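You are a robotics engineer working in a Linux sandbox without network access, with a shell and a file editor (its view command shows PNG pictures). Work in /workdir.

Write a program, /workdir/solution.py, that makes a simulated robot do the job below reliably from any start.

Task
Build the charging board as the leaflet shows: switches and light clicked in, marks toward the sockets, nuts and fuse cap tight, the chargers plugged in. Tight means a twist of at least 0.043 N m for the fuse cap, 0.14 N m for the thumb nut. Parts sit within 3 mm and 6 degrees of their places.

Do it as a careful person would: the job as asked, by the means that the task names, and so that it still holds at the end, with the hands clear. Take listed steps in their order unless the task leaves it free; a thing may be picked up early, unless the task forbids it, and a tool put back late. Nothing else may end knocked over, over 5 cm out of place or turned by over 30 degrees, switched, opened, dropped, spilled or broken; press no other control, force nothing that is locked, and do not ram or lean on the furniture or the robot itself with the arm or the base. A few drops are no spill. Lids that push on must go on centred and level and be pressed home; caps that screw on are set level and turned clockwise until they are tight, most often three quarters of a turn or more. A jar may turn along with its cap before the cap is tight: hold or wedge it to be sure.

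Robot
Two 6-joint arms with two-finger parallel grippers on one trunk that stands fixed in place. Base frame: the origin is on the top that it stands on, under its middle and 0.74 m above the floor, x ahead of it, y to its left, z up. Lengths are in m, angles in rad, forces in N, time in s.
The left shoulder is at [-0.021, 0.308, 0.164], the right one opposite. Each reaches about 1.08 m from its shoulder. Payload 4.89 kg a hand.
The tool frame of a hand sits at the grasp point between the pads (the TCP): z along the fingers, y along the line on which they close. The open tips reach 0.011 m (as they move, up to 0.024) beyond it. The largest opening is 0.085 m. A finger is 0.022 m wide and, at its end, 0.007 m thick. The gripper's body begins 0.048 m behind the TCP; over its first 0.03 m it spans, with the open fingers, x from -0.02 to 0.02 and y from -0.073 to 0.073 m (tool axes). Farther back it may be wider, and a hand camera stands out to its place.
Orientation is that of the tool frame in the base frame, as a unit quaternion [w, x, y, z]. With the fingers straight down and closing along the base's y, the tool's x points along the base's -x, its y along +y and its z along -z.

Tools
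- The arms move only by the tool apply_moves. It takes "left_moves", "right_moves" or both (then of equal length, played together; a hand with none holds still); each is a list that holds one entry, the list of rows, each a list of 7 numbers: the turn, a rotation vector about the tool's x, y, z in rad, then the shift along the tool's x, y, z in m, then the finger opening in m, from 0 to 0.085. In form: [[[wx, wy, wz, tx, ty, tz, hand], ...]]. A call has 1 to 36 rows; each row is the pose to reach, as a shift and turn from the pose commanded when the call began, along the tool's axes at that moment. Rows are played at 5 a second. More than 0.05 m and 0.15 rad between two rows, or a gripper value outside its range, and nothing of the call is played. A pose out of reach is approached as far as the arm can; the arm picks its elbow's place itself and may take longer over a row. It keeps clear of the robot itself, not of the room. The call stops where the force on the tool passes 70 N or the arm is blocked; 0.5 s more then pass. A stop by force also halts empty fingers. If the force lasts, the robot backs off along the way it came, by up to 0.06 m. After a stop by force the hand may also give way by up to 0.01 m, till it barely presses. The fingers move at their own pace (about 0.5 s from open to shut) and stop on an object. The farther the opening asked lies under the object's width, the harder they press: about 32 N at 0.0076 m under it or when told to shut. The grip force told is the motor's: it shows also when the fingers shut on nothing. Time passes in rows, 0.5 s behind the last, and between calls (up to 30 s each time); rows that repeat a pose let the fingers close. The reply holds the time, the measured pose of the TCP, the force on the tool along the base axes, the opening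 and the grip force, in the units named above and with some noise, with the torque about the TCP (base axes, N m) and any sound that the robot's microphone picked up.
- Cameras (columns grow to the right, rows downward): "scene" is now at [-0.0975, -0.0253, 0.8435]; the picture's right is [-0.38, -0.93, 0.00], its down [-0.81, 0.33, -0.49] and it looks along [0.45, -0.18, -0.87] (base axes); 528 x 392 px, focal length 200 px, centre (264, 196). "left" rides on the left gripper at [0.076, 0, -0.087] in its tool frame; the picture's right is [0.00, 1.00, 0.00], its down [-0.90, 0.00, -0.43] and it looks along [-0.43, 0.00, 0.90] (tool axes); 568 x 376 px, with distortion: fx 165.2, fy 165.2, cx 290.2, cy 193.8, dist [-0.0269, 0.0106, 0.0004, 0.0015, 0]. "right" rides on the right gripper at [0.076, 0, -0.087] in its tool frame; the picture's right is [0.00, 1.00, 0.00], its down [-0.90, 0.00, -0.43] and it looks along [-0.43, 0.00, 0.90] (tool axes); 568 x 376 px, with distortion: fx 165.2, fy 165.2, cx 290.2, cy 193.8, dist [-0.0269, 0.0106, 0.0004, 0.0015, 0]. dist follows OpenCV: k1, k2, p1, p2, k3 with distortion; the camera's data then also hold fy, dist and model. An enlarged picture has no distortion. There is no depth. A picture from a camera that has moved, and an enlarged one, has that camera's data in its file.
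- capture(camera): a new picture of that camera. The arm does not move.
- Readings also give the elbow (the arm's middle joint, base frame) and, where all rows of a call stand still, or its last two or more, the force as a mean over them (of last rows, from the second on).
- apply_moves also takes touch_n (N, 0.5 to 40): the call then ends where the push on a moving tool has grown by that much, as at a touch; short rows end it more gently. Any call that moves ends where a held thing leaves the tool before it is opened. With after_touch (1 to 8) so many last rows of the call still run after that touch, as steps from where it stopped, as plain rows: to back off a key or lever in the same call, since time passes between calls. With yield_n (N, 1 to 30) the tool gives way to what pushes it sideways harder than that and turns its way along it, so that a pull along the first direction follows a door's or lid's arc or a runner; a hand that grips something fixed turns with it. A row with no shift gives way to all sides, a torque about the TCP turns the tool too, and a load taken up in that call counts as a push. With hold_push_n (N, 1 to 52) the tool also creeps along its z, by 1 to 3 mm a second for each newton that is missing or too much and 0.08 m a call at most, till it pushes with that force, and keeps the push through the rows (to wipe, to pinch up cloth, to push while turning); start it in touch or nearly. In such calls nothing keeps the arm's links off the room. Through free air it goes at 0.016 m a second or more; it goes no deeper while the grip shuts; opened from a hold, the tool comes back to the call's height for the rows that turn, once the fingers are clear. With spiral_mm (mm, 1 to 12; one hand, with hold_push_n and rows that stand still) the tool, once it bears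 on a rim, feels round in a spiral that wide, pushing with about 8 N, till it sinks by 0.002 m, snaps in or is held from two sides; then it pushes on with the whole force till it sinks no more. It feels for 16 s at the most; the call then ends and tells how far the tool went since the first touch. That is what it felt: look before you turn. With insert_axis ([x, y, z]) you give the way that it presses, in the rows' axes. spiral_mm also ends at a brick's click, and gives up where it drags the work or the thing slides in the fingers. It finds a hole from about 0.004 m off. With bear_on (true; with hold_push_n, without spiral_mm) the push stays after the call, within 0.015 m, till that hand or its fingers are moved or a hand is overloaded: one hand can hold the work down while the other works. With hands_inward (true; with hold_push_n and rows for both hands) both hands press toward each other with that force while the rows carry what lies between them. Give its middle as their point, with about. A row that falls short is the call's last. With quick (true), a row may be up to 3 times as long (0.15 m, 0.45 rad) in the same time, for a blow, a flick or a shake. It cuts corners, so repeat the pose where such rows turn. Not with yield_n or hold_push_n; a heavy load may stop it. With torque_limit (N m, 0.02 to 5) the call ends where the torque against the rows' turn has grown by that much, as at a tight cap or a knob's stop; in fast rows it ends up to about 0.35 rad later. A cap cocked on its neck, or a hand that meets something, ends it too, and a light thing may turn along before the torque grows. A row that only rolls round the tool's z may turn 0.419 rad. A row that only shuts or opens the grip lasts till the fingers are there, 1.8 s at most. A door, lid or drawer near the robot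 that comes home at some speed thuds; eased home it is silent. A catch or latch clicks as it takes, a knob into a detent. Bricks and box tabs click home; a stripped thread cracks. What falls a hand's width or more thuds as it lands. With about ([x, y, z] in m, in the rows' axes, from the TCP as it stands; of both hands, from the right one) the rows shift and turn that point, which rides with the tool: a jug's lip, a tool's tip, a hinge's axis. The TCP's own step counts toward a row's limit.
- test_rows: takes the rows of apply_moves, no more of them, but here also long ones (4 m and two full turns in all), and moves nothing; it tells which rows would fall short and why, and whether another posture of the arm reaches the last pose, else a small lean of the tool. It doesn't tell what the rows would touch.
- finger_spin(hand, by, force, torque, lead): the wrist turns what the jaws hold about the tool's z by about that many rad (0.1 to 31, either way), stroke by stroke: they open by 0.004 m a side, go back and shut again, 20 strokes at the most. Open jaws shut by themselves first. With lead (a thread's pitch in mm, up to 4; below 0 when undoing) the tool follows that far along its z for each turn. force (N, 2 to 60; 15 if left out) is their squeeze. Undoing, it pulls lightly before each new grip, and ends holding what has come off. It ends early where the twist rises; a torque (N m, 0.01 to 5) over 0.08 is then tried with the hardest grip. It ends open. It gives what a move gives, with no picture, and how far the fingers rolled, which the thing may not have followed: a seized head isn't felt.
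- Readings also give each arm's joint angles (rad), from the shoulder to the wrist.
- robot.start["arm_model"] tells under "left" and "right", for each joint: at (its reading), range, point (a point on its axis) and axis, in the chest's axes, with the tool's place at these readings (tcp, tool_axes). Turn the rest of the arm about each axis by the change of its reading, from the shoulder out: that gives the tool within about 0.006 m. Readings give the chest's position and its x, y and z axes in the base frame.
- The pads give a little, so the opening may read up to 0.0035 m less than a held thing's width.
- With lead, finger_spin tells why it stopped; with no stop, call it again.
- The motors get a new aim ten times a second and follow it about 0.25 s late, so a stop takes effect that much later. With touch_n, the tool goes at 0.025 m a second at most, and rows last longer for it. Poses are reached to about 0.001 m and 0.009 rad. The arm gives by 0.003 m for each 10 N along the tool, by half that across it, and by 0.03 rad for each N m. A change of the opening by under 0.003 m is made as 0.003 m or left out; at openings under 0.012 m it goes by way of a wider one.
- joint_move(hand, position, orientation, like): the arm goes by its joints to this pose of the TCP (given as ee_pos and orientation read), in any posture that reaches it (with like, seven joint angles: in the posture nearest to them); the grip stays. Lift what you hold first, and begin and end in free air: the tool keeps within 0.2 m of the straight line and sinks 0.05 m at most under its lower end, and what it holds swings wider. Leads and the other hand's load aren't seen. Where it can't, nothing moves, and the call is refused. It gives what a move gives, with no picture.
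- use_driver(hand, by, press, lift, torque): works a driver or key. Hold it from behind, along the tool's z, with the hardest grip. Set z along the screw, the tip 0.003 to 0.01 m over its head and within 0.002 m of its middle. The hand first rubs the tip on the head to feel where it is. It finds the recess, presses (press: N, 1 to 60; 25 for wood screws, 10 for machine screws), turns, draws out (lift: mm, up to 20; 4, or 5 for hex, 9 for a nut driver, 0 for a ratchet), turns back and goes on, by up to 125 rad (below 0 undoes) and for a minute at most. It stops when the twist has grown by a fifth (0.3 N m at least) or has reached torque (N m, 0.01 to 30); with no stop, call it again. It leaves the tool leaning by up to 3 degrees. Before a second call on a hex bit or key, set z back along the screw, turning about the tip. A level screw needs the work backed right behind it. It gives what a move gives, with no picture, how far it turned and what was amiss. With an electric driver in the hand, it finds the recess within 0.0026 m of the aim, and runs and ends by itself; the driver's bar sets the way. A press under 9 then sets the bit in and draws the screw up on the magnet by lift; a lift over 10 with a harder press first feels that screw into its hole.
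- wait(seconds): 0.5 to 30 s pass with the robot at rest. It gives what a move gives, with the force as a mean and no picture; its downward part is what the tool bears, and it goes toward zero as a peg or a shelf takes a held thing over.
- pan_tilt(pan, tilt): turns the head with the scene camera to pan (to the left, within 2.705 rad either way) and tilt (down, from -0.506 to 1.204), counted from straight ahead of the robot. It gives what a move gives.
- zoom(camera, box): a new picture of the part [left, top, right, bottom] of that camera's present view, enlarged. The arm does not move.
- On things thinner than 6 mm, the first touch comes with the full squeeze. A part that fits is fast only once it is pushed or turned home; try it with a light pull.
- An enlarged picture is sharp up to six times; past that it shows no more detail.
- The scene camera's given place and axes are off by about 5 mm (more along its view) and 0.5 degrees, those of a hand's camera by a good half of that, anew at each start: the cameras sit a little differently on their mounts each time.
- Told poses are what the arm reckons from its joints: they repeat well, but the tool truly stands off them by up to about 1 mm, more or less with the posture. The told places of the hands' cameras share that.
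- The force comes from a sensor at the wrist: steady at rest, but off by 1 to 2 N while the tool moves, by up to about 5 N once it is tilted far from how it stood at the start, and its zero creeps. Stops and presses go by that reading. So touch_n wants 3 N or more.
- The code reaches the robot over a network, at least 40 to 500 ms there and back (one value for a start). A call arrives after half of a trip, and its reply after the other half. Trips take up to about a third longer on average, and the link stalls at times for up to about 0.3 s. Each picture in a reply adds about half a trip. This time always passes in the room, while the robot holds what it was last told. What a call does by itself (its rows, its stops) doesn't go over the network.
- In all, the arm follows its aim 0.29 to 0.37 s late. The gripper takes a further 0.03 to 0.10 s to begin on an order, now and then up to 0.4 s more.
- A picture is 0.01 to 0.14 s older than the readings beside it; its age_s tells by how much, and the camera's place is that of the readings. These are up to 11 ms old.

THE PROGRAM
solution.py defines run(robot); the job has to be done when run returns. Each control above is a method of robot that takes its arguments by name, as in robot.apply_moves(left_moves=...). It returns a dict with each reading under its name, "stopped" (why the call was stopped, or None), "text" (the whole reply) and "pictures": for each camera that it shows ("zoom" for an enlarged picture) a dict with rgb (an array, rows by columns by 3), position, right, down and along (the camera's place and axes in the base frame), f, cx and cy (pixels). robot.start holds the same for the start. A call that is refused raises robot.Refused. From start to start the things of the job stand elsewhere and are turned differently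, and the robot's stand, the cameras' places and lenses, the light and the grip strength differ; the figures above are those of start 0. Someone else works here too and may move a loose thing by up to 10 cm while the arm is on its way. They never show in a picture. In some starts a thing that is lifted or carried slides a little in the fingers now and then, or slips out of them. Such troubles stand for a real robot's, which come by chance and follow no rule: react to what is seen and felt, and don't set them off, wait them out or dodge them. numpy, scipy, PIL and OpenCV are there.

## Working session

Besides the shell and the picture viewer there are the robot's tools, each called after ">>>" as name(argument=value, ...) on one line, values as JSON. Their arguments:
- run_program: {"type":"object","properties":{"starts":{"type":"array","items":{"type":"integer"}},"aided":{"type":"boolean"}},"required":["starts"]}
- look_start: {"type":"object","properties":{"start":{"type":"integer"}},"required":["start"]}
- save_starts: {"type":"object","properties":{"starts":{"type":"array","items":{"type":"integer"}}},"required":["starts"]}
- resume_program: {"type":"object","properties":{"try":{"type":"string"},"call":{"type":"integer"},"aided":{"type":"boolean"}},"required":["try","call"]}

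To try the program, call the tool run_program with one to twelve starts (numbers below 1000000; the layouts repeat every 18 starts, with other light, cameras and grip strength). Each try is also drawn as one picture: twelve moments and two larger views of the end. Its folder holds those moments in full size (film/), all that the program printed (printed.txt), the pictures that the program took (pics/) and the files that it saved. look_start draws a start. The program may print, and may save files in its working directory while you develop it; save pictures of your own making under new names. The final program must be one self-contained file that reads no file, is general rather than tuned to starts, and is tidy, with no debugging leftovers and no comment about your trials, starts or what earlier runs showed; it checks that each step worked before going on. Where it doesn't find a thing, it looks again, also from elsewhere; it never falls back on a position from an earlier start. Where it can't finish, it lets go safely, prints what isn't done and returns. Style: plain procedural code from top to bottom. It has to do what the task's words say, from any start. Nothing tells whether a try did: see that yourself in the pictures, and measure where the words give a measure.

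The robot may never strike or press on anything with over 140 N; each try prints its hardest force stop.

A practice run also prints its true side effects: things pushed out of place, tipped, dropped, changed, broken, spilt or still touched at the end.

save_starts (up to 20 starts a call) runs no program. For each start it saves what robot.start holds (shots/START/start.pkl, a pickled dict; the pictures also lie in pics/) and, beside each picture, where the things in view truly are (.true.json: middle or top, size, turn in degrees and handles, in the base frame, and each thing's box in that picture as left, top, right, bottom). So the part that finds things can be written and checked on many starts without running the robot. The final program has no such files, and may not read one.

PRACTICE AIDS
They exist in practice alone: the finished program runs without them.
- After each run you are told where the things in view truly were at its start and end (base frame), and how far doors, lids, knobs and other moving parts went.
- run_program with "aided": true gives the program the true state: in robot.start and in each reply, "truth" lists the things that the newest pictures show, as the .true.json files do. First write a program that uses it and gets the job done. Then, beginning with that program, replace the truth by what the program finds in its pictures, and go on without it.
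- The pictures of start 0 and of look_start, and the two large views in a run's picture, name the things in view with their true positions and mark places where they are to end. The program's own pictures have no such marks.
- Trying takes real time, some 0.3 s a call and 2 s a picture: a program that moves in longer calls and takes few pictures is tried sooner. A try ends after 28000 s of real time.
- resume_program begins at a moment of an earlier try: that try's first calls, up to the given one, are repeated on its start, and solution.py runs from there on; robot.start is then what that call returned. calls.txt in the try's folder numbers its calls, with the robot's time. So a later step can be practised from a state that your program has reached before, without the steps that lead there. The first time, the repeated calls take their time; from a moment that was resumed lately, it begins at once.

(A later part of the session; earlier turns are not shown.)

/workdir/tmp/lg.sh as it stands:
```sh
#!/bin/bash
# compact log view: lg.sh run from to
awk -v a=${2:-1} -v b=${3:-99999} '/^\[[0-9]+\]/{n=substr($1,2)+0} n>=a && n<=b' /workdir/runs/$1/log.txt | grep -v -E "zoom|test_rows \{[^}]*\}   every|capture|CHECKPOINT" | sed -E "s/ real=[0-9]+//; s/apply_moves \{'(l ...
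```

View /workdir/runs/021_start47/film.png

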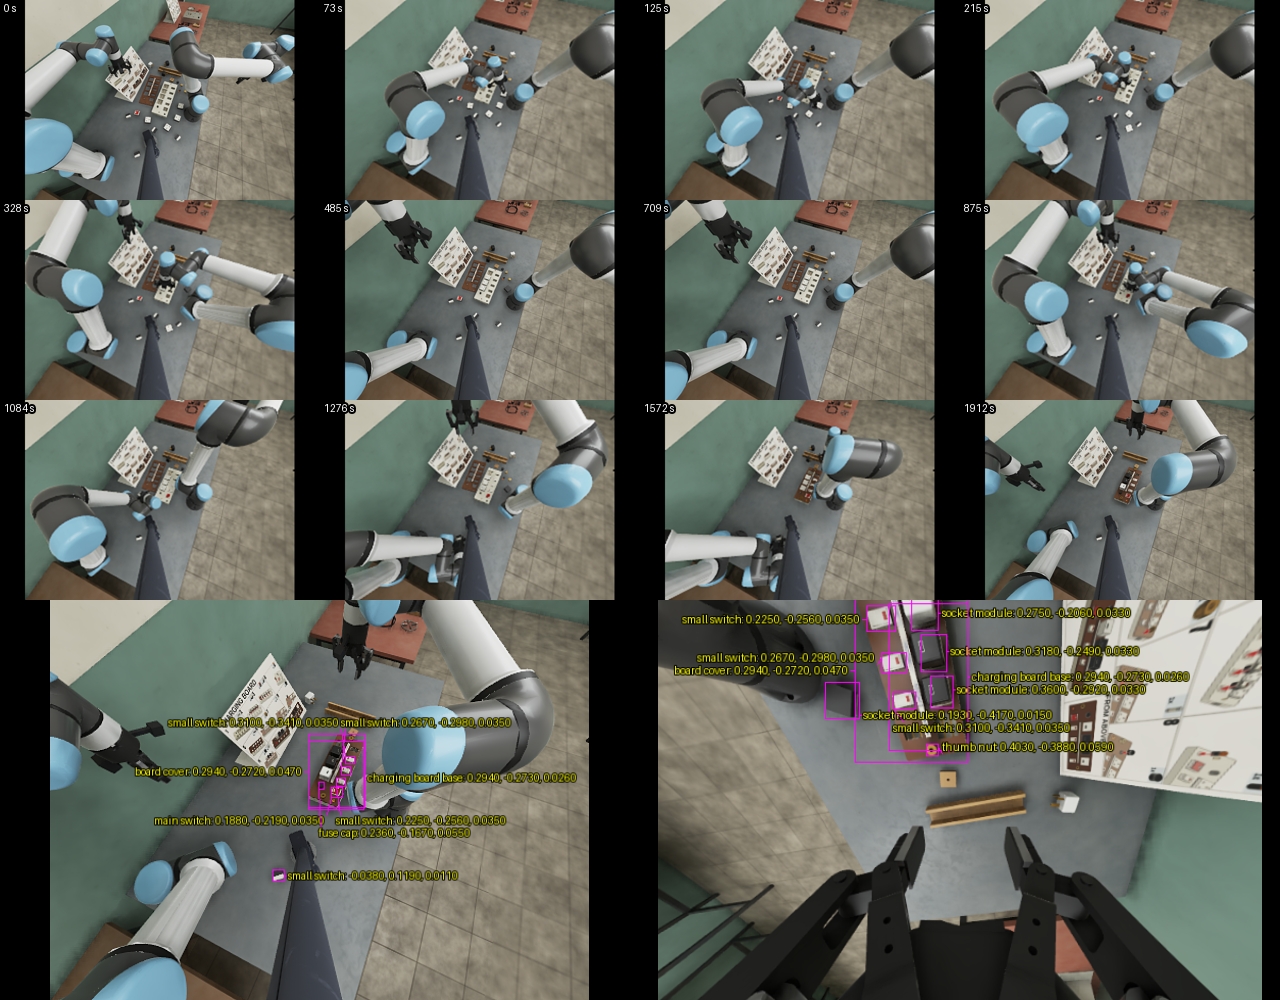

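```bash
cd /workdir; ls runs/021_start47/*.jpg | head -60 | xargs -n1 basename | tr '\n' ' '; cat tmp/mont.py; python tmp/mont.py tmp/a.png 2 runs/021_start47/0028_inspect.jpg runs/021_start47/0032_took.jpg runs/021_start47/0035_sight.jpg runs/021_start47/0070_inspect.jpg; N=120 W=200 tmp/lg.sh 021_start47 73 190
```

```text
0012_survey.jpg 0024_adjust.jpg 0028_inspect.jpg 0032_took.jpg 0035_sight.jpg 0045_inspect.jpg 0049_took.jpg 0052_sight.jpg 0067_survey.jpg 0070_inspect.jpg 0074_took.jpg 0083_inspect.jpg 0087_took.jpg 0090_sight.jpg 0092_sight.jpg 0098_done.jpg 0101_inspect.jpg 0105_took.jpg 0108_sight.jpg 0110_sight.jpg 0116_done.jpg 0119_inspect.jpg 0120_wide.jpg 0123_inspect.jpg 0124_wide.jpg 0136_survey.jpg 0139_wide.jpg 0153_adjust.jpg 0156_inspect.jpg 0160_took.jpg 0163_sight.jpg 0165_sight.jpg 0171_done.jpg 0183_survey.jpg 0195_survey.jpg 0198_wide.jpg 0204_wide.jpg 0207_inspect.jpg 0208_wide.jpg 0211_wide.jpg 0224_survey.jpg 0236_survey.jpg 0239_wide.jpg 0245_wide.jpg 0248_inspect.jpg 0249_wide.jpg 0262_survey.jpg 0265_wide.jpg 0277_survey.jpg 0289_survey.jpg 0292_wide.jpg 0298_wide.jpg 0301_inspect.jpg 0302_wide.jpg 0305_wide.jpg 0318_survey.jpg 0330_survey.jpg 0333_wide.jpg 0339_wide.jpg 0342_inspect.jpg import sys, numpy as np
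from PIL import Image
out=sys.argv[1]; n=int(sys.argv[2]); fs=sys.argv[3:]
ims=[Image.open(f).convert('RGB') for f in fs]
w=max(i.width for i in ims); h=max(i.height for i in ims)
M=Image.new('RGB',(w*n,h*((len(ims)+n-1)//n)))
for k,i in enumerate(ims): M.paste(i,((k%n)*w,(k//n)*h))
M.save(out)
[73] t=180.6 l1} p=[ 0.1986 -0.4154 0.0385] F=[2.4, -3.1, -0.6] o=0.0499 g=31.9 
 took socket in hand [ 0.32 -0.09 -0.26] rot [ 0. 0.07 -0.08] sup 0.78 TRUE d=[ 0.6 -0.2 -0.3] z=[0.0, 0.03] tilt=180
[75] t=180.6 test_rows {left_moves: 29} left hand would fall short: row 22, 23, 24, 25, 26, 27, 28, 29 (row 22: the arm would meet the robots body; short by 0.012 m and 0.07 rad; no clear posture reac
 PRINT trouble: the left arm finds no way
[77] t=185.5 l8} p=[ 0.1987 -0.4151 0.1182] F=[2.7, -3.4, -1.8] o=0.0499 g=32.2 
[78] t=190.3 l7, touch_n: 3.0} p=[ 0.1993 -0.4148 0.0385] F=[1.9, -3.2, 0.1] o=0.0499 g=32.0 TOUCH row 7
 off [ 4.74 30.62 -233.64] rot [ 47.51 -80.32 -47.13]
[79] t=192.1 l1} p=[ 0.1993 -0.4148 0.0385] F=[1.7, -3.2, -0.8] o=0.062 g=0.0 
[80] t=193.9 l3} p=[ 0.1993 -0.4146 0.0838] F=[2.3, -3.1, -1.6] o=0.062 g=0.0 
 plan socket [ 0.1675 -0.0475 0.015 ] 0.1s (left, FINAL, tilt 0, up then 1, w 44 o 60 cost 12.5)
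[82] t=198.3 l13} p=[ 0.1676 -0.0478 0.093 ] F=[0.4, -0.2, -0.5] o=0.0592 g=0.0 
 inspect socket True at [ 0.1678 -0.0469 0.015 ] up [0. 0. 1.] moved [ 0.01 -0.63 -0. ] rot [0. 0. 0.38] sup 0.94
 plan socket [ 0.1678 -0.0469 0.015 ] 0.1s (left, FINAL, tilt 0, up then 1, w 44 o 60 cost 11.2)
[85] t=204.0 l5, touch_n: 5.0} p=[ 0.1692 -0.0476 0.0419] F=[0.0, 0.3, -0.2] o=0.0592 g=0.0 
[86] t=206.1 l1} p=[ 0.1692 -0.0476 0.0421] F=[0.4, 0.0, -0.4] o=0.044 g=31.4 
 took socket in hand [-0.08 -0.02 -0.41] rot [ 0.01 0.11 -0.07] sup 0.96 TRUE d=[ 0.7 0.1 -0.3] z=[0.0, 0.03] tilt=0
[89] t=214.7 l30} p=[ 0.2737 -0.2065 0.1181] F=[-0.5, 0.3, -0.6] o=0.044 g=31.4 
 sight socket in hand [-0.08 -0.03 0.03] rot [0.01 0.03 0. ] sup 0.95 carrier moved [-0.35 0.51 0. ] rot [ 0. 0. -0.01] sup 0.99
[91] t=218.5 l4, touch_n: 5.0} p=[ 0.2727 -0.2062 0.082 ] F=[-0.3, 0.3, -1.0] o=0.044 g=31.9 
 sight socket in hand [-0. 0.01 0.03] rot [-0.01 0.06 0.03] sup 0.94 carrier moved [ 0.57 -0.18 0. ] rot [ 0. 0. -0.] sup 1.00
[93] t=222.0 l4, touch_n: 4.0} p=[ 0.2733 -0.2055 0.0602] F=[0.3, 0.0, -0.3] o=0.044 g=31.7 TOUCH row 4
 off [-0.66 0.44 -0.02] rot [ 0.14 0.14 -0.47]
[94] t=225.1 l10, hold_push_n: np.float64(8.0), insert_axis: [0.0010701551725000123, -0.0026183796650514324, 0.9999959994199158]} p=[ 0.2734 -0.2058 0.0602] F=[-0.9, 2.3, 8.5] o=0.044 g=31.6 
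 off [-0.34 0.22 -0.02] rot [ 0.03 0.1 -0.32]
[95] t=227.1 l1} p=[ 0.2733 -0.2057 0.0602] F=[0.2, 0.0, -0.7] o=0.0495 g=0.0 
[96] t=228.8 l3} p=[ 0.2733 -0.2058 0.1016] F=[-0.1, -0.3, -1.0] o=0.0495 g=0.1 
[97] t=230.6 l3} p=[ 0.273 -0.2055 0.1117] F=[0.0, 0.4, -0.9] o=0.0605 g=0.1 
 proud socket 0.6 sup 1.00 TRUE d=[ 1.8 -1. -0. ] z=[0.018, 0.048] tilt=0
 STEP 1 (socket, (0, 33, 18))
 PRINT socket at (0, 33) mm
 plan socket [ 0.0428 -0.1671 0.015 ] 0.1s (left, FINAL, tilt 0, up then 1, w 44 o 60 cost 11.7)
[100] t=235.6 l12} p=[ 0.0425 -0.1667 0.1025] F=[0.1, -0.2, -0.8] o=0.0605 g=0.1 
 inspect socket True at [ 0.0429 -0.1666 0.015 ] up [0. 0. 1.] moved [0.37 0.46 0. ] rot [0. 0. 0.06] sup 1.00
 plan socket [ 0.0429 -0.1666 0.015 ] 0.1s (left, FINAL, tilt 0, up then 1, w 44 o 60 cost 10.2)
[103] t=241.4 l6, touch_n: 5.0} p=[ 0.0432 -0.167 0.0421] F=[0.0, 0.2, -0.2] o=0.0605 g=0.0 
[104] t=243.6 l1} p=[ 0.0433 -0.1671 0.0424] F=[0.4, 0.3, 0.0] o=0.044 g=31.9 
 took socket in hand [ 0.22 -0.08 -0.15] rot [-0.02 0.12 -0. ] sup 0.99 TRUE d=[ 1. -0.1 0.1] z=[0.0, 0.03] tilt=0
[107] t=249.8 l18} p=[ 0.3165 -0.2489 0.1178] F=[-0.5, 0.2, -0.7] o=0.044 g=31.8 
 sight socket in hand [-0.14 -0.02 0.01] rot [ 0.01 -0.01 -0.03] sup 0.98 carrier moved [0.23 0.11 0. ] rot [0. 0. 0.04] sup 0.99
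[109] t=253.5 l4, touch_n: 5.0} p=[ 0.3153 -0.2485 0.0811] F=[0.0, 0.4, -0.8] o=0.044 g=31.8 
 sight socket in hand [ 0.05 -0. 0.03] rot [-0. 0.08 -0.02] sup 0.85 carrier moved [-0.02 -0.09 0. ] rot [ 0. 0. -0.02] sup 1.00
[111] t=256.9 l4, touch_n: 4.0} p=[ 0.3162 -0.2488 0.0608] F=[-0.3, 0.8, -0.1] o=0.044 g=31.7 TOUCH row 4
 off [0.14 0.2 0.35] rot [ 0.23 0.27 -0.1 ]
[112] t=259.9 l10, hold_push_n: np.float64(8.0), insert_axis: [-0.0015369390697716305, -0.0036942571911437886, 0.9999919951090117]} p=[ 0.3161 -0.2488 0.0604] F=[-1.6, 3.6, 8.5] o=0.044 g=31.9 
 off [ 0.21 0. -0.05] rot [ 0.06 0.08 -0.1 ]
[113] t=261.9 l1} p=[ 0.316 -0.2488 0.0605] F=[0.0, 0.3, -0.4] o=0.0495 g=0.0 
[114] t=263.7 l3} p=[ 0.316 -0.2489 0.102 ] F=[-0.1, 0.4, -0.9] o=0.0495 g=0.2 
[115] t=265.5 l3} p=[ 0.3158 -0.249 0.1119] F=[0.5, 0.3, -0.6] o=0.0605 g=0.1 
 proud socket 0.7 sup 0.95 TRUE d=[ 1.3 -0.4 -0. ] z=[0.018, 0.048] tilt=0
 STEP 2 (socket, (60, 33, 18))
 PRINT socket at (60, 33) mm
 plan socket [ 0.1932 -0.4164 0.0147] 2.0s (left, [0.38, -0.56, 0.025], tilt 45, up then 0, w 50 o 66 cost 4.0)
[118] t=272.5 l12} p=[ 0.1999 -0.4152 0.098 ] F=[2.9, -3.7, -1.2] o=0.0664 g=0.1 
 inspect socket False at [ 0.1932 -0.4164 0.0147] up [ 0. -0. -1.] moved [0. 0. 0.] rot [0. 0. 0.] sup 0.37
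 found [(socket, [0.192, -0.416, 0.015])]
 PRINT trouble: the socket is not where it was seen
 plan socket [ 0.1923 -0.4164 0.015 ] 2.1s (left, [0.38, -0.56, 0.025], tilt 45, up then 0, w 50 o 66 cost 2.9)
[122] t=279.7 l2} p=[ 0.1989 -0.4146 0.0988] F=[3.0, -3.5, -1.5] o=0.0664 g=0.1 
 inspect socket False at [ 0.1923 -0.4164 0.015 ] up [ 0. -0. -1.] moved [0. 0. 0.] rot [0. 0. 0.] sup 0.53
 found []
 PRINT trouble: the socket is not where it was seen
[125] t=284.8 pan_tilt {pan: -0.38035272075066323, tilt: 1.2} 
[127] t=289.7 l16} p=[0.314 0.0822 0.5013] F=[0.2, 0.6, -1.0] o=0.0664 g=0.1 
[129] t=292.0 r2} p=[-0.4137 -0.7307 0.35 ] F=[-0.2, -0.6, -0.3] o=0.0851 g=0.0 
 survey missing {socket: 1}
[138] t=311.0 l15} p=[ 0.2609 -0.3771 0.1389] F=[1.8, -2.3, -1.3] o=0.0851 g=0.0 
 found []
 plan socket [-0.06 -0.12 0.015] 0.1s (right, FINAL, tilt 0, up then 1, w 44 o 60 cost 20.8)
[141] t=317.8 l12} p=[ 0.5621 -0.0875 0.3508] F=[0.3, 0.0, -0.9] o=0.0851 g=0.0 
[143] t=326.6 r36} p=[ 0.2081 -0.1879 0.1812] F=[0.0, -0.1, -0.4] o=0.0851 g=0.1 
[146] t=332.0 r14} p=[ 0.3177 -0.32 0.1641] F=[-0.2, 0.8, 0.0] o=0.0851 g=0.1 
[149] t=337.7 r15} p=[ 0.3524 -0.3062 0.1646] F=[-0.2, -0.9, 0.0] o=0.0851 g=0.0 
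[152] t=343.0 r14} p=[ 0.2674 -0.2222 0.1635] F=[0.6, -1.1, -0.4] o=0.0851 g=0.1 
 mount right [ 1.33 0.09 -0.3 ] rot [-0.07 -0.01 -0.57] scene [ 2.63 -0.06 -0.81] rot [-0.02 0.02 0.06] base [ 293.45 -272.97 0. ] rot [ 0. 0. -44.8]
[155] t=352.5 r30} p=[-0.0602 -0.1195 0.0939] F=[0.2, 0.0, -0.1] o=0.0601 g=0.1 
 inspect socket True at [-0.06 -0.1215 0.015 ] up [0. 0. 1.] moved [ 1.47 -0.02 -0. ] rot [0. 0. 0.21] sup 0.99
 plan socket [-0.06 -0.1215 0.015 ] 0.1s (right, FINAL, tilt 0, up then 1, w 44 o 60 cost 10.3)
[158] t=358.0 r5, touch_n: 5.0} p=[-0.0595 -0.1204 0.0432] F=[0.2, -0.1, 0.4] o=0.0601 g=0.1 
[159] t=360.3 r1} p=[-0.0595 -0.1204 0.0434] F=[0.3, 0.3, 0.1] o=0.044 g=31.9 
 took socket in hand [-0.2 -0.6 0.81] rot [-0.02 0.03 -0.03] sup 0.99 TRUE d=[0.6 0.9 0.3] z=[0.0, 0.03] tilt=0
[162] t=366.7 r19} p=[ 0.3595 -0.2911 0.1207] F=[-0.2, -0.2, -0.9] o=0.044 g=32.1 
 sight socket in hand [-0.04 -0.05 -0. ] rot [-0.01 0.01 0.02] sup 0.95 carrier moved [ 0.38 -0.19 0. ] rot [0. 0. 0.01] sup 1.00
[164] t=370.7 r4, touch_n: 5.0} p=[ 0.3593 -0.2916 0.0831] F=[0.2, -0.4, -0.4] o=0.044 g=31.8 
 sight socket in hand [ 0.07 -0.01 -0.02] rot [ 0. 0.05 -0.01] sup 0.93 carrier moved [-0.09 -0.13 0. ] rot [0. 0. 0.01] sup 0.99
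[166] t=374.0 r4, touch_n: 4.0} p=[ 0.3591 -0.2913 0.0613] F=[0.1, -0.3, 0.6] o=0.044 g=32.1 TOUCH row 4
 off [-0.87 1.39 -0.06] rot [ 0.22 -0.11 -0.13]
[167] t=377.1 r10, hold_push_n: np.float64(8.0), insert_axis: [-0.0003200944278562176, 0.004461316088246032, 0.9999899970491295]} p=[ 0.3593 -0.2913 0.0613] F=[-1.5, -0.1, 6.1] o=0.044 g=31.3 
 off [-0.73 1.53 -0.06] rot [ 0.22 -0.11 -0.13]
[168] t=379.0 r1} p=[ 0.3593 -0.2913 0.0613] F=[-0.2, 0.1, 0.0] o=0.0495 g=0.1 
[169] t=380.9 r3} p=[ 0.3592 -0.2913 0.1035] F=[0.0, 0.1, 0.0] o=0.0495 g=0.1 
[170] t=382.6 r3} p=[ 0.3588 -0.291 0.1132] F=[0.2, -0.2, -0.4] o=0.0605 g=0.0 
 proud socket 0.2 sup 1.00 TRUE d=[-0.4 1.1 -0. ] z=[0.018, 0.048] tilt=0
 STEP 3 (socket, (120, 33, 18))
 PRINT socket at (120, 33) mm
[172] t=384.9 pan_tilt {pan: -0.38035272075066323, tilt: 1.2} 
[174] t=388.5 l9} p=[0.3143 0.0832 0.5004] F=[-0.1, 0.1, -0.5] o=0.0851 g=0.0 
[176] t=396.9 r32} p=[-0.4129 -0.7302 0.3519] F=[0.6, -0.3, 0.1] o=0.0605 g=0.0 
 survey missing {socket: 1}
[184] t=412.6 pan_tilt {pan: -0.38035272075066323, tilt: 1.2} 
[186] t=414.8 l2} p=[0.3151 0.0839 0.5002] F=[-0.1, -0.2, -0.5] o=0.0851 g=0.0 
[188] t=417.1 r2} p=[-0.4141 -0.7309 0.3499] F=[0.1, -0.4, 0.0] o=0.0605 g=0.0 
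```

View /workdir/tmp/a.png

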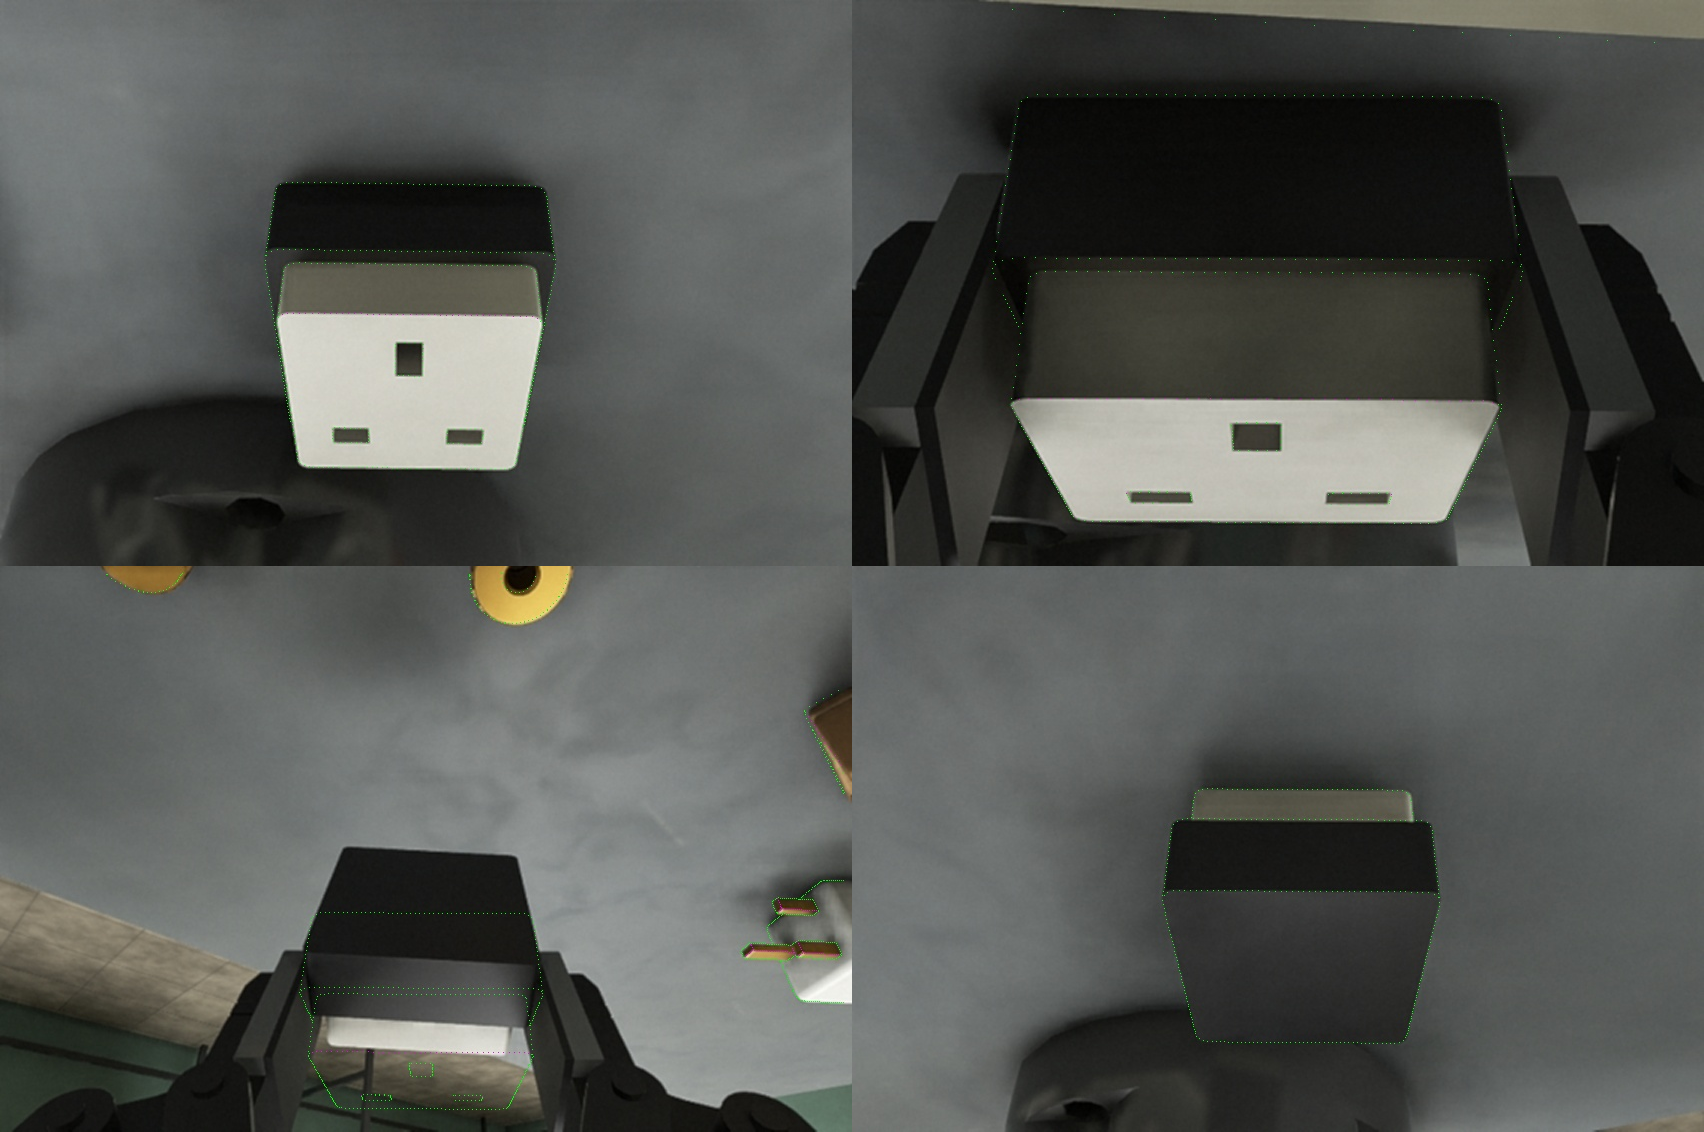

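```bash
cd /workdir && ls && wc -l src/* && ls runs | tail -12 && cat build.sh && cat dev/e7.py dev/fast.py
```

```text
__pycache__
build.sh
dev
pics
runs
shots
solution.py
src
start0
tmp
    65 src/10_poses.py
   144 src/20_models.py
   203 src/40_arm.py
   276 src/45_motion.py
   285 src/50_vision.py
   272 src/55_finding.py
   132 src/60_survey.py
   155 src/65_looking.py
   204 src/70_planning.py
   162 src/75_handling.py
   107 src/80_fitting.py
    73 src/90_run.py
  2078 total
019_start36
019_start40
019_start43
019_start45
020_start0
020_start1
020_start2
020_start3
021_start38
021_start47
021_start48
021_start50
#!/bin/bash
# build.sh            -> final solution.py ; build.sh dev/a.py dev/b.py -> dev build with these appended
cd /workdir; cat src/*.py "$@" > solution.py; python -m py_compile solution.py && wc -l solution.py
_attempt = attempt
def attempt(action, *arguments):
    if DEV.get("troubles", 0) >= 5 and action in (bring_home, survey):
        return False
    r = _attempt(action, *arguments)
    if r is None and action is bring_home:
        DEV["troubles"] = DEV.get("troubles", 0) + 1
    return r
def run(robot):
    begin(robot)
    search("base")
    failed = 0
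    for step in STEPS:
        DEV["troubles"] = 0
        try:
            ok = do_step(*step)
        except Exception as e:
            print("crash", repr(e)); ok = False
            for hand in list(state["held"]):
                thing = state["held"][hand]; let_go(hand, 0.01); forget(thing)
        if not ok:
            print("FAILED", step); failed += 1
        if failed >= 3 or state["reply"]["time_s"] > 1900:
            break
    for hand in HANDS:
        attempt(back_off, hand)
_tighten = tighten
def tighten(move, entered, pitch, lead, torque):
    return True if pitch < 1.5 else _tighten(move, entered, pitch, lead, torque)
_proud2 = standing_proud
def standing_proud(hand, thing, seat):
    r = _proud2(hand, thing, seat)
    return 0 if thing["kind"] == "thumb nut" else r
```

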